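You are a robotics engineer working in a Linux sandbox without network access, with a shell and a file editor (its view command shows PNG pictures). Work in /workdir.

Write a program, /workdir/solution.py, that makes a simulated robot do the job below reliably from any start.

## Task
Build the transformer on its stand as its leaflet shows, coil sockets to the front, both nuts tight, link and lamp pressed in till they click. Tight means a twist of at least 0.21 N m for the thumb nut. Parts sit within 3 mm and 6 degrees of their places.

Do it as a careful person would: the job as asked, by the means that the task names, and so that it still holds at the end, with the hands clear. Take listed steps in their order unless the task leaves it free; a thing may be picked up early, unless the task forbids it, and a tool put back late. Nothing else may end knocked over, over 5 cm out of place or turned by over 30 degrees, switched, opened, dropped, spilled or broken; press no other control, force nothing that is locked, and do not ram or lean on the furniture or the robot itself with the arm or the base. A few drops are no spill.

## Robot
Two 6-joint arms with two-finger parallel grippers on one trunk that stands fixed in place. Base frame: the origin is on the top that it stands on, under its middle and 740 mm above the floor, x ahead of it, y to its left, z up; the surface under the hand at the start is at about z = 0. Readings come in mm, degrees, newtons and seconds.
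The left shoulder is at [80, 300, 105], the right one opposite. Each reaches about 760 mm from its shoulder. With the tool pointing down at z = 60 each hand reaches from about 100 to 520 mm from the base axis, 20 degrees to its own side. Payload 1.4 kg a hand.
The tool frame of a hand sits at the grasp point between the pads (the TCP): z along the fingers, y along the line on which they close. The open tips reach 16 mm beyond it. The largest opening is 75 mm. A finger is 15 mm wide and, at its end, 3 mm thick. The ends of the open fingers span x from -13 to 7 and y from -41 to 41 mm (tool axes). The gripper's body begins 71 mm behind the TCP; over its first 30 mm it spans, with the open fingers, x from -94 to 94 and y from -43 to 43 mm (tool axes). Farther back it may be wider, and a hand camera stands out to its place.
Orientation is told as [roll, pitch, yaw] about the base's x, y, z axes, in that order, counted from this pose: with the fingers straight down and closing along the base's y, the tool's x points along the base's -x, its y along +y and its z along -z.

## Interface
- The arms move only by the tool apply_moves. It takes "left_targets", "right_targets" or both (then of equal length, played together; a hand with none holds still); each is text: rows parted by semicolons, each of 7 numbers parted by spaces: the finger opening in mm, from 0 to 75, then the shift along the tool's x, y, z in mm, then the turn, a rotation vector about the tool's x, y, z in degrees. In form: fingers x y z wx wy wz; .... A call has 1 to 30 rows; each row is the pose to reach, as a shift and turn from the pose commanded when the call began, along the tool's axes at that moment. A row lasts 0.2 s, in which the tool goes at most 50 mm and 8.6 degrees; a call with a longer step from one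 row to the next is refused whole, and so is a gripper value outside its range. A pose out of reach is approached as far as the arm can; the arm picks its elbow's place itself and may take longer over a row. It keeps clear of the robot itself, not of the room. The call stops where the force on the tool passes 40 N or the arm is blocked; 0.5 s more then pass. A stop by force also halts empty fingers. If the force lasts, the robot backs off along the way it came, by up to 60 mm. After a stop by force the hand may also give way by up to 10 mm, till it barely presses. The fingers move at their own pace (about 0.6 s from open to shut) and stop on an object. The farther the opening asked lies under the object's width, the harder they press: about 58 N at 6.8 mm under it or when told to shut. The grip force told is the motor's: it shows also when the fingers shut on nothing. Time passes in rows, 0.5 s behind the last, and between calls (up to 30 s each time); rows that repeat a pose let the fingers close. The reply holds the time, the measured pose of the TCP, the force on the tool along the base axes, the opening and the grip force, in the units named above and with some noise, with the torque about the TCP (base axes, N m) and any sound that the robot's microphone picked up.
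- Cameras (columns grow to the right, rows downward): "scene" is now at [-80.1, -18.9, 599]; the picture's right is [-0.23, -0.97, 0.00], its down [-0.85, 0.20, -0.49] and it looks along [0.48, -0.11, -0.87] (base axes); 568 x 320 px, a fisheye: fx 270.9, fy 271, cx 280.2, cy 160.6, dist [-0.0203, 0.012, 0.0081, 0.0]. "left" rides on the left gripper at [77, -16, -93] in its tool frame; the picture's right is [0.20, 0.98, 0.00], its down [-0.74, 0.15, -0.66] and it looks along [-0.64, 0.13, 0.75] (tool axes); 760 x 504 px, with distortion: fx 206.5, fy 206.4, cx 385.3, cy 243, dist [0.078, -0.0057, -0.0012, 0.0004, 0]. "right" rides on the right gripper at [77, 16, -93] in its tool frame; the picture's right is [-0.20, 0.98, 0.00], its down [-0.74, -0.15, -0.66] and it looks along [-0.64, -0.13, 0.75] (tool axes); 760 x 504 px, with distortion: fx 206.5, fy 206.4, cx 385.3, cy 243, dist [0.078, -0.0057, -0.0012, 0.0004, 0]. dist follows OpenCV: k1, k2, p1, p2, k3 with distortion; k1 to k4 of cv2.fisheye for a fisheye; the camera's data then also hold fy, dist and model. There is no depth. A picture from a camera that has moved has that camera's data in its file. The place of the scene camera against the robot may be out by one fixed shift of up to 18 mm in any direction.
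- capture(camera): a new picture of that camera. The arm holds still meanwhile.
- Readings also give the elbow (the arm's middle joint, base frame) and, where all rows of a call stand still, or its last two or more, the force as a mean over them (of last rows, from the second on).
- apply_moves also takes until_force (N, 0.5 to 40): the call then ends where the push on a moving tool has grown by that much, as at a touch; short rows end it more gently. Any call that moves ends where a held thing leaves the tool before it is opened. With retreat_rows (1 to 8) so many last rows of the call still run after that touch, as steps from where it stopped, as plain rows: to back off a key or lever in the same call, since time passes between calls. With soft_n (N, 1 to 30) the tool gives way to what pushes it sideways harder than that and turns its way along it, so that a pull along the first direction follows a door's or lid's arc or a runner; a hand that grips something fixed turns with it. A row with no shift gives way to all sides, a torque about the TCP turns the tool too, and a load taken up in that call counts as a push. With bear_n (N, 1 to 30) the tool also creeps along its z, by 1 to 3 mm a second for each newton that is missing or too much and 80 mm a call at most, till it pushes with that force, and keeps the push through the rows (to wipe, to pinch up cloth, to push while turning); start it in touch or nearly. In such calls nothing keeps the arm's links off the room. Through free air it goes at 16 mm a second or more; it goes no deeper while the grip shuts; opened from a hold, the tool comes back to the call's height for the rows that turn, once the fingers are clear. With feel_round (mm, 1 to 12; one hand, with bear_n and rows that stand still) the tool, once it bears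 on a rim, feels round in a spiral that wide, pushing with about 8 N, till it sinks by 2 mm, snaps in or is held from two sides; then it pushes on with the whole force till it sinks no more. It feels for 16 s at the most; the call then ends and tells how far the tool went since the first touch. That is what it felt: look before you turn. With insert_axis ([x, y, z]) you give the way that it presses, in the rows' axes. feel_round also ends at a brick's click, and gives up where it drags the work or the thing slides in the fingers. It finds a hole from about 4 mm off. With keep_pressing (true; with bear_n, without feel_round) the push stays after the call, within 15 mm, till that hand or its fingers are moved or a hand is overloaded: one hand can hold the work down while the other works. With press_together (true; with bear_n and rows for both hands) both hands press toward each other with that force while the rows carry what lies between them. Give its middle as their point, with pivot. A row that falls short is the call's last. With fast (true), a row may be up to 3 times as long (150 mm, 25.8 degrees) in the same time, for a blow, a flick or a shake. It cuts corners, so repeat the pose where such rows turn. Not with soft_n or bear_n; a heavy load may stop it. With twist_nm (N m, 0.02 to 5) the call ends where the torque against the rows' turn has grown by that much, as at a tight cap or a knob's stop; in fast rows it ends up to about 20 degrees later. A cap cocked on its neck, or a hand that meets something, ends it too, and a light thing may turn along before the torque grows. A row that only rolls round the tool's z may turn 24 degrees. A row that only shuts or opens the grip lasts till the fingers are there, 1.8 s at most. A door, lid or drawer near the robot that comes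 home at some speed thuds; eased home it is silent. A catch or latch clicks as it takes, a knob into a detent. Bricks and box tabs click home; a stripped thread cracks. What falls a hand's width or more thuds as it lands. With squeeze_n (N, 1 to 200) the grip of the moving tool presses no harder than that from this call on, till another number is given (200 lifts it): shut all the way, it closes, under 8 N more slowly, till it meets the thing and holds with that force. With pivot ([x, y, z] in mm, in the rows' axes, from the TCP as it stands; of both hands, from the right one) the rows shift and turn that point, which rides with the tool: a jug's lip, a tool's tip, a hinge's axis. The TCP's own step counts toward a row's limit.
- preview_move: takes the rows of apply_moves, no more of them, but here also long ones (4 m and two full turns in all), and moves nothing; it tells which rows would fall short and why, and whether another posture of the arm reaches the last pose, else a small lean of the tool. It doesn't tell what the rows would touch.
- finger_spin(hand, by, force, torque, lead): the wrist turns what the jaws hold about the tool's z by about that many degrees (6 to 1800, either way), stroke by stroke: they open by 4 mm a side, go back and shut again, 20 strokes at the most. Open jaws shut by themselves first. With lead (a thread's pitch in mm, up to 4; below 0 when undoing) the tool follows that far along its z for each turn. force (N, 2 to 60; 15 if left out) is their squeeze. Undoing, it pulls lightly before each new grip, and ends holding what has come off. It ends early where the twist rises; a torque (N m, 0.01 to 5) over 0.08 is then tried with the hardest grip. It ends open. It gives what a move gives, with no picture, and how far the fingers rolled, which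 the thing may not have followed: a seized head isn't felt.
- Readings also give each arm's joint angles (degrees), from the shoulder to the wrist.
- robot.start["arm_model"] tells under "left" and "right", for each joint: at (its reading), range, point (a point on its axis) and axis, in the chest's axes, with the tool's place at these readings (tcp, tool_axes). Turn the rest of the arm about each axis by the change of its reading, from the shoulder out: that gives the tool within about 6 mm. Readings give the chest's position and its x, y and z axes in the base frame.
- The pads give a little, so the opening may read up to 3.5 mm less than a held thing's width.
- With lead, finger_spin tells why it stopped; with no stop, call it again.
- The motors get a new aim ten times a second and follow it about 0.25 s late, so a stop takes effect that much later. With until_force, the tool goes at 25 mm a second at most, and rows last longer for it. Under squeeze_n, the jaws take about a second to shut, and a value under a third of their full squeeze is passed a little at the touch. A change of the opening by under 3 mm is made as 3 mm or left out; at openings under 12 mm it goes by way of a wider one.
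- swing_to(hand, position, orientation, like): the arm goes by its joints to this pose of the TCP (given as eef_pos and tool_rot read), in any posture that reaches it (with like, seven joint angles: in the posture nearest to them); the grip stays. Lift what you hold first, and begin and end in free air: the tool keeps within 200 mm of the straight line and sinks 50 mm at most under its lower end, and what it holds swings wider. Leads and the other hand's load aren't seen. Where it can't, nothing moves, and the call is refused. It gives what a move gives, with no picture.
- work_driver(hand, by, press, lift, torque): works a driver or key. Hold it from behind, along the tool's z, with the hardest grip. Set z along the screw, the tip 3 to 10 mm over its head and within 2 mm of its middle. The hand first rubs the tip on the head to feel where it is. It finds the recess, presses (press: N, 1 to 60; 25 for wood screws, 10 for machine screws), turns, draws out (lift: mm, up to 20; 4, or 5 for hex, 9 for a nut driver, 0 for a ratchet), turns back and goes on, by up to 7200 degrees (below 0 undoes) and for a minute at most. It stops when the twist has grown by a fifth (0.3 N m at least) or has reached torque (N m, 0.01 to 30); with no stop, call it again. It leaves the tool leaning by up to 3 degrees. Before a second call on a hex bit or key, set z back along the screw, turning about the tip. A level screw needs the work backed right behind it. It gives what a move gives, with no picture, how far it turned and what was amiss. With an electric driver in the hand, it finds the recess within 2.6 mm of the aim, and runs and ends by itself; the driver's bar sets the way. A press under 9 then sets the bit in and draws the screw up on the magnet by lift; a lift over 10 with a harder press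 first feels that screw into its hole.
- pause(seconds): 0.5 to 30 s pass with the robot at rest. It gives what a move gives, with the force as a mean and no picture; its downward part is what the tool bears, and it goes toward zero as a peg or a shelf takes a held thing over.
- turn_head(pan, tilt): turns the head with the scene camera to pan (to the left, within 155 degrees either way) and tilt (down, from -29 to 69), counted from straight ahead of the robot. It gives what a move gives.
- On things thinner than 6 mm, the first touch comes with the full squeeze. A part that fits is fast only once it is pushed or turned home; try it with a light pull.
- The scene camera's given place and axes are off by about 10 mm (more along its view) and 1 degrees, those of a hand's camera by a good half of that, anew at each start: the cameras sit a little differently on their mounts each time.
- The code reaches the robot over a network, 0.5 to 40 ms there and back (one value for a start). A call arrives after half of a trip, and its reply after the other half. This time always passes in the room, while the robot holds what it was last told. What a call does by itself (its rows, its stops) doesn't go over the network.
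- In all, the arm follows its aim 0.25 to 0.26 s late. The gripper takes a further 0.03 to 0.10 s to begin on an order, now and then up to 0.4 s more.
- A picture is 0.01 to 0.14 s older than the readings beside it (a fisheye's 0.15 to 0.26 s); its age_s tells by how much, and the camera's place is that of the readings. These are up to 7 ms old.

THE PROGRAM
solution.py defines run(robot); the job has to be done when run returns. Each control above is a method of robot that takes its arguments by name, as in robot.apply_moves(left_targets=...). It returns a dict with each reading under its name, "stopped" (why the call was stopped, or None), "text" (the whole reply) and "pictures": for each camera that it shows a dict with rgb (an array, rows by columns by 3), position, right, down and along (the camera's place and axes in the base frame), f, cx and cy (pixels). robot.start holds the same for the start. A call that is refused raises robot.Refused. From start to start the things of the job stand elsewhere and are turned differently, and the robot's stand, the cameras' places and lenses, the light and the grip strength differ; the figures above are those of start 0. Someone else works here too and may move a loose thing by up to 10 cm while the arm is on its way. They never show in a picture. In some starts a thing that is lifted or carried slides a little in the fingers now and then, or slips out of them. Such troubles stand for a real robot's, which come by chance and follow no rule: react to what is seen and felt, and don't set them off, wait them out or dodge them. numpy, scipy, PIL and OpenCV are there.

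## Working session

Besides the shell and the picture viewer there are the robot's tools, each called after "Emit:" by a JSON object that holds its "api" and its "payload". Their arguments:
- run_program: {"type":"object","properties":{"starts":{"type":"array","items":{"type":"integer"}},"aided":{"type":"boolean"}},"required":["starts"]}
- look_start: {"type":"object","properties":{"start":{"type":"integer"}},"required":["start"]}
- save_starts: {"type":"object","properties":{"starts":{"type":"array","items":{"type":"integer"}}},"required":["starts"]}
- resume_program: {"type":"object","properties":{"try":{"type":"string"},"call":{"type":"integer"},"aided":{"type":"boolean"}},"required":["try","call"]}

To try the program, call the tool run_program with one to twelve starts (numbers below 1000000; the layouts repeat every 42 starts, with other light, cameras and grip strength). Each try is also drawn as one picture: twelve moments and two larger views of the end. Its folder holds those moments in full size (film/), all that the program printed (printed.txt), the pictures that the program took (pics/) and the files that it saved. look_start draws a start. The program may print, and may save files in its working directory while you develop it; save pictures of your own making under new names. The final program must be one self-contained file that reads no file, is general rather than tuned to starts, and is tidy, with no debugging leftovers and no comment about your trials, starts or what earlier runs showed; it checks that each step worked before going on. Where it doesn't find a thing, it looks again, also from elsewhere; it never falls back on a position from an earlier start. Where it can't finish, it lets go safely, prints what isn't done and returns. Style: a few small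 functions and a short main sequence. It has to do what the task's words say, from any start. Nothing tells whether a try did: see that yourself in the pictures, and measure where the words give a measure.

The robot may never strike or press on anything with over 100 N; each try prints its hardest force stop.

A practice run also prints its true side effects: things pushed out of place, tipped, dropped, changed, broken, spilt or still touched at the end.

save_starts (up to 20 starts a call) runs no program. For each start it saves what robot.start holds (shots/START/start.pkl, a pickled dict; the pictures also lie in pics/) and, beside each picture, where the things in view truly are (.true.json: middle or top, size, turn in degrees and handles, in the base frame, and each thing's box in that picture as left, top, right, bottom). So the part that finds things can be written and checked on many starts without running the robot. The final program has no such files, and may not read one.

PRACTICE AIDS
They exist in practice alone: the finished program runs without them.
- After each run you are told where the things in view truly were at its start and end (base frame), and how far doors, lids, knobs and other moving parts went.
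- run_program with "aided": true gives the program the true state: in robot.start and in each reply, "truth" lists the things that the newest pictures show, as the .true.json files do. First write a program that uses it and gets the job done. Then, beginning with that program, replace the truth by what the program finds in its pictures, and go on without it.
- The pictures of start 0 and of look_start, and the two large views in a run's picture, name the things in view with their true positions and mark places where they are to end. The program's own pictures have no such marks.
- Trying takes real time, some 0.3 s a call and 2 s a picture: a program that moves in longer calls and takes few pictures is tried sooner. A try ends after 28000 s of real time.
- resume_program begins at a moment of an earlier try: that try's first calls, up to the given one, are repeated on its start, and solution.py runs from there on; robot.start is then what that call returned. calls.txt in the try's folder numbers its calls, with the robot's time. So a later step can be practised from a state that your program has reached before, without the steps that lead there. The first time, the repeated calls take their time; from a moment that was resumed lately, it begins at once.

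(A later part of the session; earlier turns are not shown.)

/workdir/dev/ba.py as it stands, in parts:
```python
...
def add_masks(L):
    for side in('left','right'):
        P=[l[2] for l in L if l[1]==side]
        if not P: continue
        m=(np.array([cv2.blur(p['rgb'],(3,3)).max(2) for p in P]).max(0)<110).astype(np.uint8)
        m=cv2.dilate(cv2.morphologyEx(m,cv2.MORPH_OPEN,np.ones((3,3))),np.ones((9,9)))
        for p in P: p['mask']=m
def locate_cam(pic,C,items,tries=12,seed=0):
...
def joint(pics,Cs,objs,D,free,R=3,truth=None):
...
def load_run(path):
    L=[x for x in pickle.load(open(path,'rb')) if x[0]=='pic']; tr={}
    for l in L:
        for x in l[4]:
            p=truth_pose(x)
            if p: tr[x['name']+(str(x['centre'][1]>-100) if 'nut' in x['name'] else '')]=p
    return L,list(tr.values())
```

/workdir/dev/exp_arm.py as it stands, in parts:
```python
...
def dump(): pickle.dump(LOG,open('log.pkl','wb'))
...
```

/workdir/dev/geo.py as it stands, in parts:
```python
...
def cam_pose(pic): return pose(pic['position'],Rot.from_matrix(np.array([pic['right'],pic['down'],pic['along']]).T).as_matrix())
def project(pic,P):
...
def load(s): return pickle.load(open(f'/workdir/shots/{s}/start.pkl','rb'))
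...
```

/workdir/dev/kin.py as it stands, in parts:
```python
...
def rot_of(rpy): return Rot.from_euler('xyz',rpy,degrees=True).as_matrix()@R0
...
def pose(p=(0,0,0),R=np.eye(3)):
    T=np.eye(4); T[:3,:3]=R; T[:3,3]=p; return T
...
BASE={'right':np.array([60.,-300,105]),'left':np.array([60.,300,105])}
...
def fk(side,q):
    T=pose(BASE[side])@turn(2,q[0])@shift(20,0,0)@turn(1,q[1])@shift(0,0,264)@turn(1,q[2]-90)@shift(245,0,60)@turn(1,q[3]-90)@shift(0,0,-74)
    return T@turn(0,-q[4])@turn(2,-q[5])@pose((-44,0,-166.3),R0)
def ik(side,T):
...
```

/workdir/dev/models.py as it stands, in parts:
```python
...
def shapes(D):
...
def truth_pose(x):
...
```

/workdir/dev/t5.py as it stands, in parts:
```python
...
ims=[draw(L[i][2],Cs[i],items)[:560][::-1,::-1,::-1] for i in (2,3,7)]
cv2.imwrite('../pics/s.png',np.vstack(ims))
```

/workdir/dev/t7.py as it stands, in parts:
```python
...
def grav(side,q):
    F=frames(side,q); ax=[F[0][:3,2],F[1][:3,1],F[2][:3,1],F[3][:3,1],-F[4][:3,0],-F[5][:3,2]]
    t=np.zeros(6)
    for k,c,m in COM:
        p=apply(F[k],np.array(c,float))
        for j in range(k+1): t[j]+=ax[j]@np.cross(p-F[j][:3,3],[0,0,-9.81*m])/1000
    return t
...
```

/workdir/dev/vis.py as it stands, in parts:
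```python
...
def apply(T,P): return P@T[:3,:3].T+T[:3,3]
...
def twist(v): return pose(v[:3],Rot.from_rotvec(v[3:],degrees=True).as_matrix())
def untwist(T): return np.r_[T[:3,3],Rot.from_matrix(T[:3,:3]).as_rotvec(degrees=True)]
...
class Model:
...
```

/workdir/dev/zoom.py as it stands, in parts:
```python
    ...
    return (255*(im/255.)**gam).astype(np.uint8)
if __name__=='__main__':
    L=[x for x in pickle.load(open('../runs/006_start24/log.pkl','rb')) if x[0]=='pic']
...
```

View /workdir/pics/s.png

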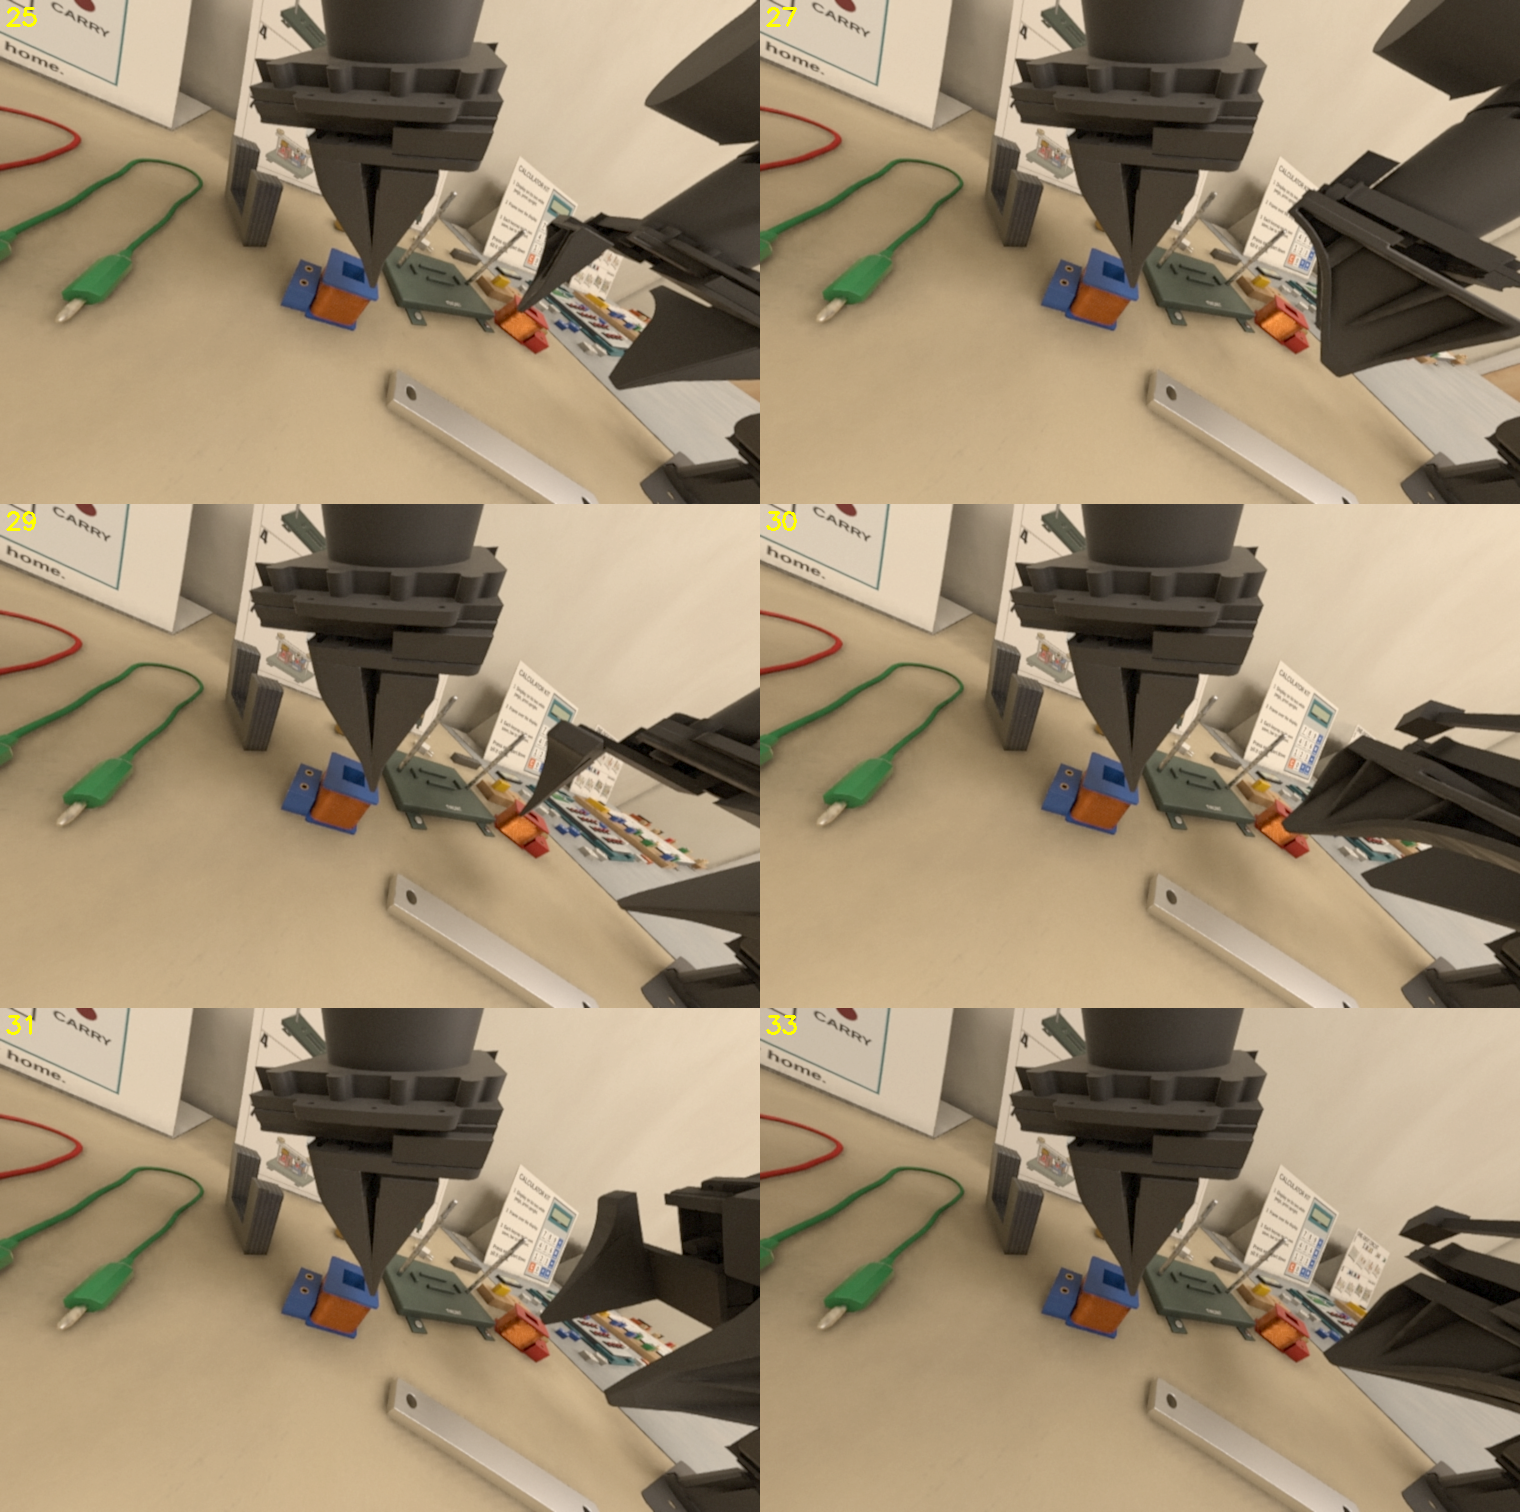

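```bash
cd /workdir/dev; cat > t9.py <<'EOF'
from ba import *
L,_=load_run('../runs/007_start24/log.pkl'); L0,_=load_run('../runs/006_start24/log.pkl'); Cs0,objs,D=pickle.load(open('ba24.pkl','rb'))
D.update(rx0=11.5,rx1=15.5,rz=19,ey0=46.5,ey1=50.5,ex=10,fl_t=2,sz1=15)
add_masks(L0)
for l in L: l[2]['mask']=[x for x in L0 if x[1]==l[1]][0][2]['mask']
M={k:Model(*v) for k,v in shapes(D).items()}
Cs=[]
for i,l in enumerate(L):
    p=l[2]
    if i>25: C=Cs[-1]@inv(cam_pose(L[i-1][2]))@cam_pose(p)
    else:
        off={'right':[4,-7,-8,-1.3,.4,2.8],'left':[-3,1,-5,.6,2.8,-3]}[l[1]]
        q,C=locate_cam(p,cam_pose(p)@twist(np.array(off)),[(M[k],T) for k,T in objs],tries=3); print(i,round(q,2),untwist(inv(cam_pose(p))@C),flush=True)
    Cs.append(C)
pics=[l[2] for l in L0+L]; Cs=Cs0+Cs; truth=[T for k,T in objs]
free=[k for k in D if k not in('sr','lr','kr','sz0','nz0','fl_h','rx0','rx1','ey0','ey1','fl_t','sx1','sx0')]
D.update(sx0=-62,sx1=62)
for R in (2,2,2): Cs,objs,D=joint(pics,Cs,objs,D,free,R,truth)
print(D); pickle.dump((Cs,objs,D),open('ba24b.pkl','wb'))
EOF
time python3 t9.py | tail -22
cat > t10.py <<'EOF'
from ba import *
exec(open('t7.py').read().split("for side in('right'")[0])
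L=load_run('../runs/006_start24/log.pkl')[0]+load_run('../runs/007_start24/log.pkl')[0]; Cs,objs,D=pickle.load(open('ba24b.pkl','rb'))
MN={'right':twist(np.array([77.56,16.07,-92.25,-29.5,-36.22,96.83])),'left':twist(np.array([77.34,-16.,-92.81,-34.34,-27.95,74.72]))}
out={}
for side in('right','left'):
    I=[i for i,l in enumerate(L) if l[1]==side and i<=55]; Mn=MN[side]
    Q=[ik(side,cam_pose(L[i][2])@inv(Mn)) for i in I]; G=[grav(side,q) for q in Q]
    S=[np.clip((Q[0]-Q[0]),-1,1)]
    for k in range(1,len(Q)): S.append(np.clip(S[-1]+(Q[k]-Q[k-1])/.2,-1,1))
    def res(x,use):
        r=[]; x=x.reshape(-1,6)
        for q,g,s,i in zip(Q,G,S,I):
            dq=x[0]+use[0]*x[2]*g+use[1]*x[3]*s+use[2]*x[4]*np.tanh(g/.03)
            B=pose(BASE[side]); B=B@twist(x[5]*use[3])@inv(B)
            r.append(untwist(inv(B@fk(side,q+dq)@Mn@twist(x[1]))@Cs[i])*[1,1,1,4,4,4])
        return np.r_[np.ravel(r),x[0]/10,x[1,:3]/20,x[1,3:]/2,x[2:5].ravel(),x[5]/10]
    for use in[(0,0,0,1),(1,0,0,1),(0,1,0,1),(1,1,1,1),(1,1,0,1)]:
        o=least_squares(res,np.zeros(36),args=(use,),loss='soft_l1'); r=o.fun[:6*len(I)].reshape(-1,6)/[1,1,1,4,4,4]
        print(use,'rms',r.std(0),*o.x.reshape(-1,6)[[0,1]+[2+k for k in range(4) if use[k]]])
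    out[side]=(o.x.reshape(-1,6),Mn@twist(o.x[6:12]))
    print('mount',untwist(out[side][1]))
pickle.dump(out,open('cal24.pkl','wb'))
EOF
python3 t10.py
```

```text
8 0.46 [  5.22  -7.65 -10.92  -0.28   0.54   3.2 ]
9 0.45 [  5.19  -7.8  -11.16  -0.3    0.58   3.13]
10 0.45 [  5.23  -7.96 -11.21  -0.32   0.57   3.14]
11 0.43 [  5.23  -8.01 -11.26  -0.31   0.58   3.13]
12 0.42 [  5.25  -7.86 -11.24  -0.27   0.57   3.12]
13 0.25 [-1.95  4.27 -3.58  0.2   3.56 -2.16]
14 0.25 [-1.68  4.27 -3.12  0.28  3.52 -2.16]
15 0.26 [-5.3   5.62 -6.23 -0.01  3.05 -3.12]
16 0.36 [-1.65  1.52 -7.48  0.98  2.85 -2.93]
17 0.34 [-7.44  1.08 -9.26 -0.2   2.57 -3.72]
18 0.33 [-3.52  2.98 -8.    0.67  3.28 -3.12]
19 0.31 [-3.73  2.58 -7.6   0.05  3.08 -3.43]
20 0.29 [-3.68  2.23 -7.61  0.02  3.11 -3.38]
21 0.24 [-3.86  2.11 -7.71  0.03  3.13 -3.38]
22 0.21 [-4.31  2.24 -7.91  0.12  3.04 -3.27]
23 0.19 [-4.1   2.24 -8.01  0.08  3.1  -3.33]
24 0.2 [-3.95  2.75 -8.09  0.12  3.13 -3.34]
25 0.32 [-3.4   3.34 -7.03  0.71  3.2  -2.9 ]
inl 0.8172026188276029 0.2724359065855602
inl 0.8224377839074971 0.2703938248029369
inl 0.8234840264181202 0.2680987353536239
{'sx0': -62, 'sx1': 62, 'sy': 95.17, 'sz0': 0, 'sz1': 15.17, 'sr': 2, 'py': 76.27, 'pr': 3.9, 'pz': 133.54, 'rx0': 11.5, 'rx1': 15.5, 'ry': 29.59, 'rz': 20.7, 'ex': 9.43, 'ey0': 46.5, 'ey1': 50.5, 'fy': 70.3, 'fw': 12.3, 'fl': 22.41, 'fz': 1.06, 'bs': 20.0, 'cl': 25.3, 'cz': 19.89, 'fl_t': 2, 'fl_h': 24, 'hole': 10.47, 'wind': 20.34, 'bx0': 24.02, 'bx1': 44.99, 'by': 18.99, 'bz': 23.9, 'sock': 35.09, 'sockr': 2.21, 'bh': 76.18, 'bhr': 4.78, 'nr': 15.12, 'nh': 4.09, 'nz0': 0, 'lz0': 13.13, 'lz1': 31.42, 'lr': 1, 'lb': 5.4, 'lbz': 37.86, 'kz0': 14.98, 'kr': 1.5}
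(0, 0, 0, 1) rms [0.43 0.63 0.43 0.12 0.13 0.13] [-0.25  0.52 -0.57 -1.51 -1.5   1.41] [-0.85 -4.15 -6.86 -0.39  0.42  0.45] [-8.83 -2.01  0.12 -0.24 -0.52 -0.25]
(1, 0, 0, 1) rms [0.41 0.5  0.33 0.1  0.12 0.12] [-0.27  0.1  -0.28 -1.83 -1.56  1.39] [-0.82 -4.62 -6.52 -0.34  0.38  0.42] [-0.    0.06  0.02  0.38  0.46  0.35] [-8.18 -1.72  1.55 -0.21 -0.64 -0.27]
(0, 1, 0, 1) rms [0.35 0.44 0.39 0.11 0.09 0.08] [-0.22  0.8  -0.56 -1.64 -1.5   1.43] [-0.78 -3.69 -7.34 -0.37  0.44  0.47] [-0.16 -0.    0.01  0.01 -0.06 -0.01] [-9.13 -2.47  0.05 -0.16 -0.67 -0.22]
(1, 1, 1, 1) rms [0.3  0.35 0.25 0.08 0.08 0.04] [-0.23  0.34  0.11 -2.01 -1.55  1.42] [-0.8  -4.21 -7.02 -0.29  0.39  0.43] [-0.    0.05 -0.07  0.24  0.2   0.01] [-0.14 -0.03  0.01  0.   -0.05 -0.01] [-0.    0.    0.    0.15  0.07  0.07] [-8.48 -2.1   1.26 -0.15 -0.74 -0.23]
(1, 1, 0, 1) rms [0.31 0.36 0.28 0.08 0.08 0.05] [-0.23  0.38  0.13 -1.93 -1.54  1.41] [-0.77 -4.06 -7.06 -0.33  0.4   0.43] [-0.    0.05 -0.07  0.4   0.43  0.12] [-0.15 -0.02  0.02  0.01 -0.06 -0.01] [-8.55 -2.06  1.24 -0.12 -0.76 -0.23]
mount [ 85.26  16.88 -94.91 -30.23 -36.15  97.02]
(0, 0, 0, 1) rms [0.28 0.56 0.55 0.23 0.15 0.15] [ 0.25  0.24 -0.5   1.85  0.54 -3.36] [ 0.75  1.44 -4.35 -0.55  0.22  0.  ] [ 4.01  2.81 -3.4   0.1  -0.53  0.25]
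(1, 0, 0, 1) rms [0.23 0.47 0.32 0.11 0.12 0.1 ] [ 0.2   0.27 -0.32  1.65  0.52 -3.49] [ 0.8   0.27 -3.33 -0.59  0.12 -0.09] [ 0.    0.02 -0.    0.74  0.77  0.02] [ 4.7   3.12 -1.27 -0.04 -0.65  0.2 ]
(0, 1, 0, 1) rms [0.31 0.48 0.49 0.18 0.13 0.13] [ 0.2   0.38 -0.79  2.04  0.55 -3.41] [ 0.56  1.42 -4.38 -0.57  0.22  0.01] [-0.13 -0.05  0.01 -0.11 -0.02 -0.  ] [ 3.85  3.52 -4.11  0.11 -0.53  0.2 ]
(1, 1, 1, 1) rms [0.21 0.42 0.2  0.06 0.08 0.06] [ 0.16  0.34 -0.16  1.63  0.46 -3.49] [ 0.67  0.44 -3.89 -0.49  0.14 -0.07] [-0.    0.02 -0.06  0.46  0.32  0.  ] [-0.12 -0.02  0.02 -0.02 -0.02 -0.06] [ 0.    0.   -0.    0.13  0.13 -0.1 ] [ 4.37  3.32 -1.91 -0.1  -0.61  0.16]
(1, 1, 0, 1) rms [0.23 0.41 0.28 0.06 0.09 0.05] [ 0.18  0.36 -0.07  1.74  0.52 -3.47] [ 0.69  0.4  -3.62 -0.59  0.14 -0.07] [-0.    0.03 -0.08  0.69  0.81 -0.01] [-0.12 -0.01  0.02 -0.04 -0.02 -0.05] [ 4.48  3.22 -1.93 -0.09 -0.66  0.18]
mount [ 79.51 -15.75 -95.8  -34.9  -28.25  74.5 ]
real	0m38.891s
user	0m38.523s
sys	0m0.908s
```

```bash
cd /workdir/dev; cat > t11.py <<'EOF'
from ba import *
exec(open('t7.py').read().split("for side in('right'")[0])
L=load_run('../runs/006_start24/log.pkl')[0]+load_run('../runs/007_start24/log.pkl')[0]; Cs,objs,D=pickle.load(open('ba24b.pkl','rb'))
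cal=pickle.load(open('cal24.pkl','rb'))
def true_tool(rep):
    q=ik('right',pose(rep['right_eef_pos'],rot_of(rep['right_tool_rot']))); x=cal['right'][0]
    B=pose(BASE['right']); return B@twist(x[5])@inv(B)@fk('right',q+x[0]+x[2]*grav('right',q))
def plane(pic,C,y,axis=1,s=3.4):
    a,b=np.meshgrid(np.arange(-110,40,1/s),np.arange(-130,30,1/s))
    P=np.stack([a,a*0+y,b],-1)
    uv=project(pic,apply(inv(C),P)).astype(np.float32)
    im=cv2.remap(pic['rgb'],uv[...,0],uv[...,1],cv2.INTER_CUBIC); im=(255*(im/255.)**.55).astype(np.uint8)
    for v in range(-100,40,20): cv2.line(im,(int((v+110)*s),0),(int((v+110)*s),999),(0,255,255),1); cv2.putText(im,str(v),(int((v+110)*s),12),0,.45,(255,255,0),1)
    for v in range(-120,30,20): cv2.line(im,(0,int((v+130)*s)),(999,int((v+130)*s)),(0,255,255),1); cv2.putText(im,str(v),(0,int((v+130)*s)),0,.45,(255,255,0),1)
    return im
if __name__=='__main__':
  ims=[]
  for i,y in((57,37.5),(56,37.5),(60,-37.5),(63,0),(64,0),(57,-37.5)):
    C=inv(true_tool(L[i][3]))@Cs[i]; print(i,C[:3,3]); ims.append(plane(L[i][2],C,y))
  cv2.imwrite('../pics/s.png',np.vstack([np.hstack(ims[:3]),np.hstack(ims[3:])])[...,::-1])
EOF
python3 t11.py
```

```text
57 [-75.53 241.92 -45.21]
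56 [ 98.39 232.83 -44.04]
60 [-171.26 -185.23  -47.76]
63 [-171.51 -188.3   -46.41]
64 [ 51.2  247.89 -44.24]
57 [-75.53 241.92 -45.21]
```

View /workdir/pics/s.png

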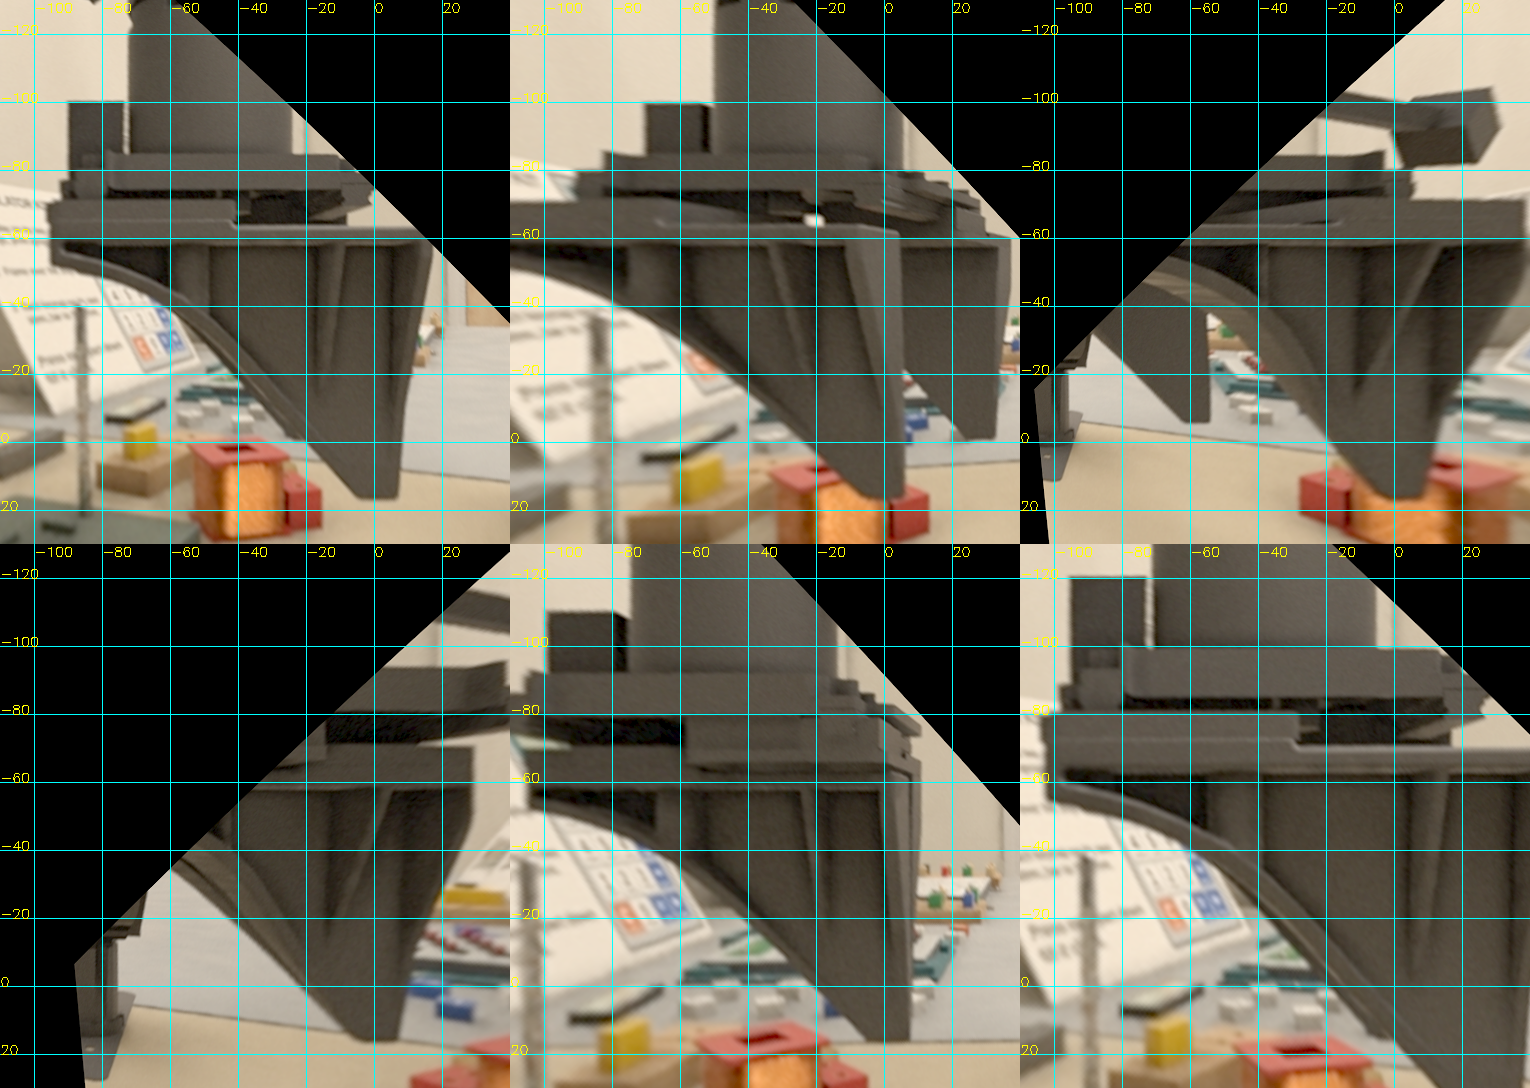

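```bash
cd /workdir/dev
cat > t12.py <<'EOF'
from t11 import *
def planex(pic,C,x,s=4.2):
    a,b=np.meshgrid(np.arange(-90,90,1/s),np.arange(-95,25,1/s))
    uv=project(pic,apply(inv(C),np.stack([a*0+x,a,b],-1))).astype(np.float32)
    im=cv2.remap(pic['rgb'],uv[...,0],uv[...,1],cv2.INTER_CUBIC); im=(255*np.clip(im/160.,0,1)**.8).astype(np.uint8)
    for v in range(-80,90,20): cv2.line(im,(int((v+90)*s),0),(int((v+90)*s),999),(0,255,255),1); cv2.putText(im,str(v),(int((v+90)*s),12),0,.45,(255,255,0),1)
    for v in range(-80,30,20): cv2.line(im,(0,int((v+95)*s)),(999,int((v+95)*s)),(0,255,255),1); cv2.putText(im,str(v),(0,int((v+95)*s)),0,.45,(255,255,0),1)
    return im
ims=[planex(L[i][2],cal[L[i][1]][1],7) for i in (37,41,49,53)]
print([L[i][3][L[i][1]+'_width'] for i in range(37,55)])
cv2.imwrite('../pics/s.png',np.vstack([np.hstack(ims[:2]),np.hstack(ims[2:])])[...,::-1])
import json,glob
seen={}
for s in range(42):
    for f in glob.glob(f'../shots/{s}/pics/*.true.json'):
        for x in json.load(open(f))['things']:
            if not truth_pose(x) and 'key' not in x['name'] and 'banana' not in x['name']: seen.setdefault(x['name'],{})[s]=(x['centre'],x.get('size'),x.get('yaw'),x.get('tilt'))
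for k,v in seen.items(): print(k,len(v),list(v.items())[:(12 if 'transf' in k else 1)])
EOF
python3 t12.py
```

```text
[74.9, 60.2, 45.1, 30.1, 15.0, 0.0, 74.9, 74.9, 74.9, 74.9, 74.9, 74.9, 74.9, 60.2, 45.1, 30.1, 15.0, 0.0]
green patch lead 39 [(0, ([368.0, 267.0, 3.0], None, None, None))]
red patch lead 42 [(0, ([368.0, 345.0, 3.0], None, None, None))]
transformer leaflet 3 [(6, ([621.0, -243.0, 133.0], [420.0, 193.0, 265.0], -89.0, 0)), (7, ([628.0, -230.0, 133.0], [420.0, 193.0, 265.0], -90.0, 0)), (19, ([619.0, -222.0, 133.0], [420.0, 193.0, 265.0], -89.0, 0))]
half adder chart 4 [(6, ([629.0, 310.0, 133.0], [420.0, 193.0, 265.0], -90.0, 0))]
```

View /workdir/pics/s.png

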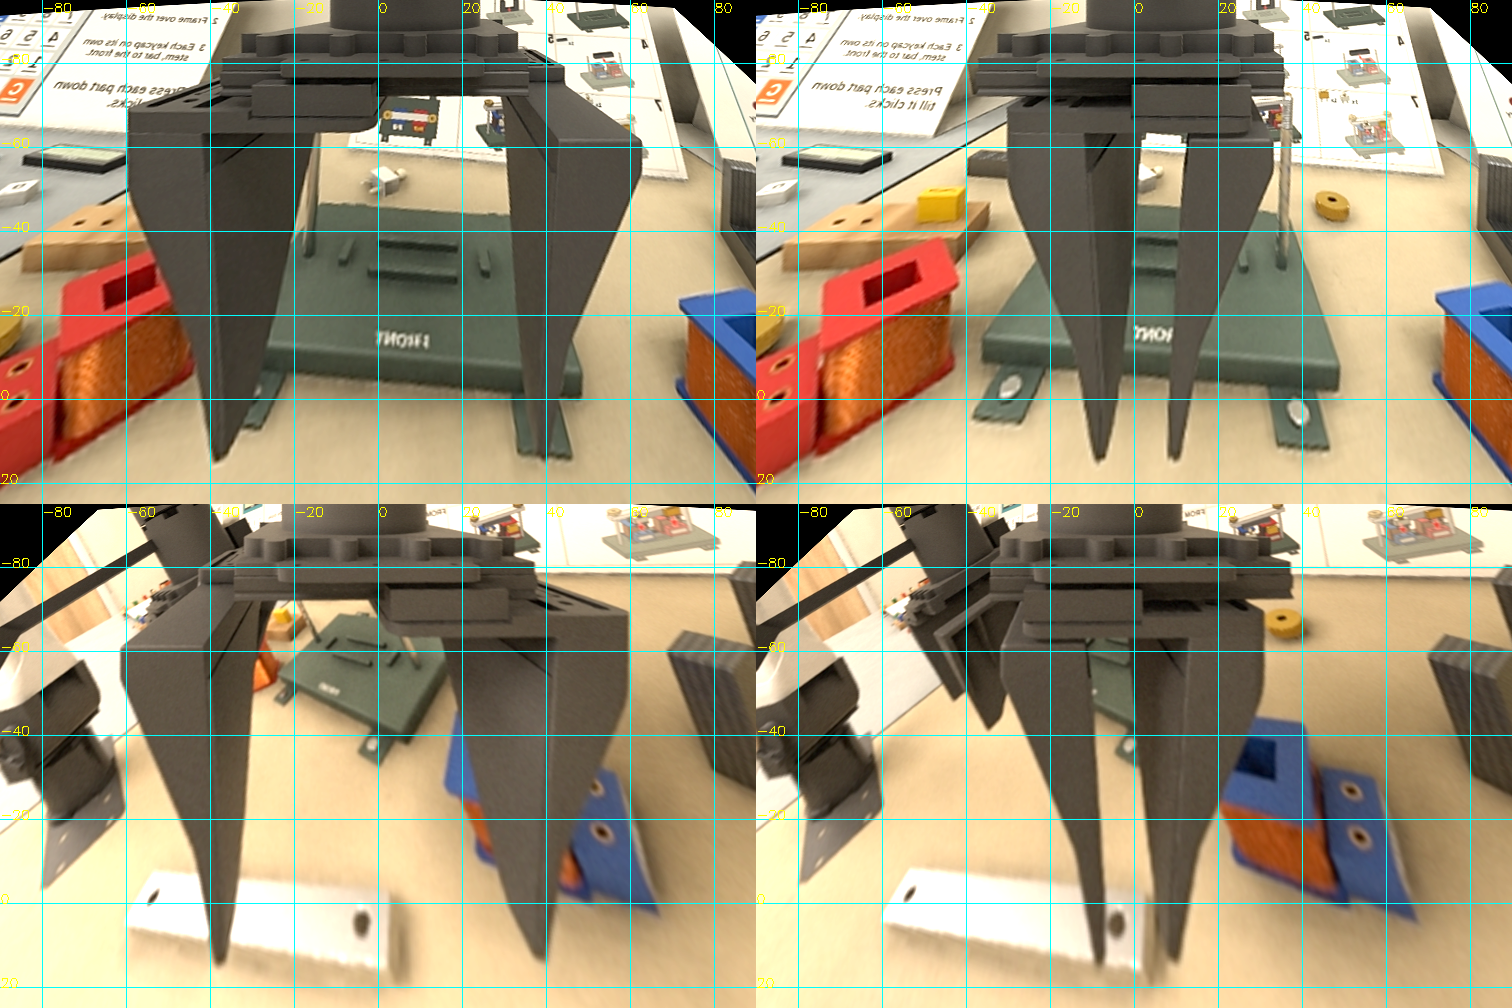

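```bash
cd /workdir; ls -la . dev runs; cat dev/kin.py dev/geo.py
```

```text
.:
total 36
drwxr-xr-x  7 agent agent 4096 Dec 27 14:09 .
drwxr-xr-x 22 root  root  4096 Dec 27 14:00 ..
drwxr-xr-x  2 agent agent 4096 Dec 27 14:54 dev
drwxr-xr-x  2 agent agent 4096 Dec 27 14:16 pics
drwxr-xr-x  6 agent agent 4096 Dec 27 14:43 runs
drwxr-xr-x 44 agent agent 4096 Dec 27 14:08 shots
-rw-r--r--  1 agent agent 5589 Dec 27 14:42 solution.py
drwxr-xr-x  3 agent agent 4096 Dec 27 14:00 start0

dev:
total 148
drwxr-xr-x 2 agent agent  4096 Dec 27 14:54 .
drwxr-xr-x 7 agent agent  4096 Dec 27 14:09 ..
-rw-r--r-- 1 agent agent  3743 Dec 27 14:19 ba.py
-rw-r--r-- 1 agent agent  7440 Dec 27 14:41 ba24.pkl
-rw-r--r-- 1 agent agent 13028 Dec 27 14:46 ba24b.pkl
-rw-r--r-- 1 agent agent  1431 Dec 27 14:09 basic.py
-rw-r--r-- 1 agent agent  1107 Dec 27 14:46 cal24.pkl
-rw-r--r-- 1 agent agent  4922 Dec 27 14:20 cs.pkl
-rw-r--r-- 1 agent agent  1192 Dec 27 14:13 e1.py
-rw-r--r-- 1 agent agent  1356 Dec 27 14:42 e2.py
-rw-r--r-- 1 agent agent  2229 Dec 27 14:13 exp_arm.py
-rw-r--r-- 1 agent agent   311 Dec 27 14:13 fake.py
-rw-r--r-- 1 agent agent  1484 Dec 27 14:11 geo.py
-rw-r--r-- 1 agent agent  2004 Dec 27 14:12 kin.py
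-rw-r--r-- 1 agent agent  2263 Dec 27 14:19 models.py
-rw-r--r-- 1 agent agent   514 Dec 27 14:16 sheet.py
-rw-r--r-- 1 agent agent  1001 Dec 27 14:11 t1.py
-rw-r--r-- 1 agent agent  1458 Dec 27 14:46 t10.py
-rw-r--r-- 1 agent agent  1375 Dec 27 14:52 t11.py
-rw-r--r-- 1 agent agent  1263 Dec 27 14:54 t12.py
-rw-r--r-- 1 agent agent   718 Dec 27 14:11 t2.py
-rw-r--r-- 1 agent agent   742 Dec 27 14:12 t3.py
-rw-r--r-- 1 agent agent   507 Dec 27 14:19 t4.py
-rw-r--r-- 1 agent agent   587 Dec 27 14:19 t5.py
-rw-r--r-- 1 agent agent   811 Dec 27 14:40 t6.py
-rw-r--r-- 1 agent agent  1770 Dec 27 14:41 t7.py
-rw-r--r-- 1 agent agent  1435 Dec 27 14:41 t8.py
-rw-r--r-- 1 agent agent  1033 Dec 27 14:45 t9.py
-rw-r--r-- 1 agent agent  6421 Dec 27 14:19 vis.py
-rw-r--r-- 1 agent agent  1024 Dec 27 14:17 zoom.py

runs:
total 24
drwxr-xr-x 6 agent agent 4096 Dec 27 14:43 .
drwxr-xr-x 7 agent agent 4096 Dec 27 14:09 ..
drwxr-xr-x 3 agent agent 4096 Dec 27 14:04 002_start1
drwxr-xr-x 4 agent agent 4096 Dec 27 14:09 005_start0
drwxr-xr-x 4 agent agent 4096 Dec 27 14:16 006_start24
drwxr-xr-x 4 agent agent 4096 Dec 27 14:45 007_start24
import numpy as np, cv2, pickle, json
from scipy.spatial.transform import Rotation as Rot
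R0=np.diag([-1.,1,-1])
def rot_of(rpy): return Rot.from_euler('xyz',rpy,degrees=True).as_matrix()@R0
def rpy_of(R): return Rot.from_matrix(R@R0.T).as_euler('xyz',degrees=True)
def pose(p=(0,0,0),R=np.eye(3)):
    T=np.eye(4); T[:3,:3]=R; T[:3,3]=p; return T
def turn(axis,deg):
    c,s=np.cos(np.radians(deg)),np.sin(np.radians(deg)); T=np.eye(4); i,j=(axis+1)%3,(axis+2)%3
    T[i,i]=T[j,j]=c; T[j,i]=s; T[i,j]=-s; return T
def shift(x,y,z): return pose((x,y,z))
BASE={'right':np.array([60.,-300,105]),'left':np.array([60.,300,105])}
LO={'right':np.array([-148,-88,2,-88,-88,-118.]),'left':np.array([-173,-88,2,-88,-88,-118.])}
HI={'right':np.array([173,118,175,88,88,118.]),'left':np.array([148,118,175,88,88,118.])}
def joints(rep,side):
    q=np.delete(np.array(rep[side+'_joint angles'],float),2); q[4]-=90
    return q*([1,1,1,1,1,1] if side=='right' else [-1,1,1,1,-1,-1])
def fk(side,q):
    T=pose(BASE[side])@turn(2,q[0])@shift(20,0,0)@turn(1,q[1])@shift(0,0,264)@turn(1,q[2]-90)@shift(245,0,60)@turn(1,q[3]-90)@shift(0,0,-74)
    return T@turn(0,-q[4])@turn(2,-q[5])@pose((-44,0,-166.3),R0)
def ik(side,T):
    W=T[:3,3]-166.3*T[:3,2]-44*T[:3,0]-BASE[side]
    q1=np.degrees(np.arctan2(W[1],W[0])); M=turn(2,-q1)[:3,:3]@T[:3,:3]@R0
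    phi=np.arctan2(M[0,2],M[2,2]); q5=np.degrees(np.arcsin(np.clip(M[1,2],-1,1))); q6=-np.degrees(np.arctan2(M[1,0],M[1,1]))
    r=np.hypot(W[0],W[1])-20+74*np.sin(phi); h=W[2]+74*np.cos(phi); d=np.hypot(r,h); L=np.hypot(245,60)
    if d>264+L-1e-6: return np.full(6,999.)
    q2=np.degrees(np.arctan2(r,h)-np.arccos((264**2+d*d-L*L)/(2*264*d)))
    q3=180-np.degrees(np.arccos((264**2+L*L-d*d)/(2*264*L)))+np.degrees(np.arctan2(60,245))
    return np.array([q1,q2,q3,np.degrees(phi)-q2-q3+180,q5,q6])
def margin(side,q): return min((q-LO[side]).min(),(HI[side]-q).min())
def tool(p,yaw=0,pitch=0,roll=0): return pose(p)@turn(2,yaw)@turn(1,pitch)@turn(0,roll)@pose(R=R0)
import numpy as np, cv2, pickle, json
from scipy.spatial.transform import Rotation as Rot
R0=np.diag([-1.,1,-1])
def rot_of(rpy): return Rot.from_euler('xyz',rpy,degrees=True).as_matrix()@R0
def rpy_of(R): return Rot.from_matrix(R@R0.T).as_euler('xyz',degrees=True)
def pose(p=(0,0,0),R=np.eye(3)):
    T=np.eye(4); T[:3,:3]=R; T[:3,3]=p; return T
def cam_pose(pic): return pose(pic['position'],Rot.from_matrix(np.array([pic['right'],pic['down'],pic['along']]).T).as_matrix())
def project(pic,P):
    x,y,z=P[...,0],P[...,1],P[...,2]; d=pic['dist']
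    if pic['model']=='fisheye':
        r=np.hypot(x,y)+1e-9; t=np.arctan2(r,z); t2=t*t
        s=t*(1+t2*(d[0]+t2*(d[1]+t2*(d[2]+t2*d[3]))))/r; u,v=x*s,y*s
    else:
        z=np.maximum(z,1e-3); x=x/z; y=y/z; r=np.minimum(x*x+y*y,7.); k=1+r*(d[0]+r*(d[1]+r*d[4]))
        u=x*k+2*d[2]*x*y+d[3]*(r+2*x*x); v=y*k+d[2]*(r+2*y*y)+2*d[3]*x*y
    return np.stack([pic['f']*u+pic['cx'],pic['fy']*v+pic['cy']],-1)
def topview(pic,z=0,T=None,x0=560,y0=300,res=1.,W=900,H=520):
    T=cam_pose(pic) if T is None else T
    X,Y=np.meshgrid(x0-np.arange(H)*res,y0-np.arange(W)*res,indexing='ij')
    P=(np.stack([X,Y,X*0+z],-1)-T[:3,3])@T[:3,:3]
    uv=project(pic,P).astype(np.float32)
    return cv2.remap(pic['rgb'],uv[...,0],uv[...,1],cv2.INTER_CUBIC)
def load(s): return pickle.load(open(f'/workdir/shots/{s}/start.pkl','rb'))
def loadpic(path):
    p=json.load(open(path[:-4]+'.json')); p['rgb']=cv2.imread(path)[...,::-1].copy(); return p
```

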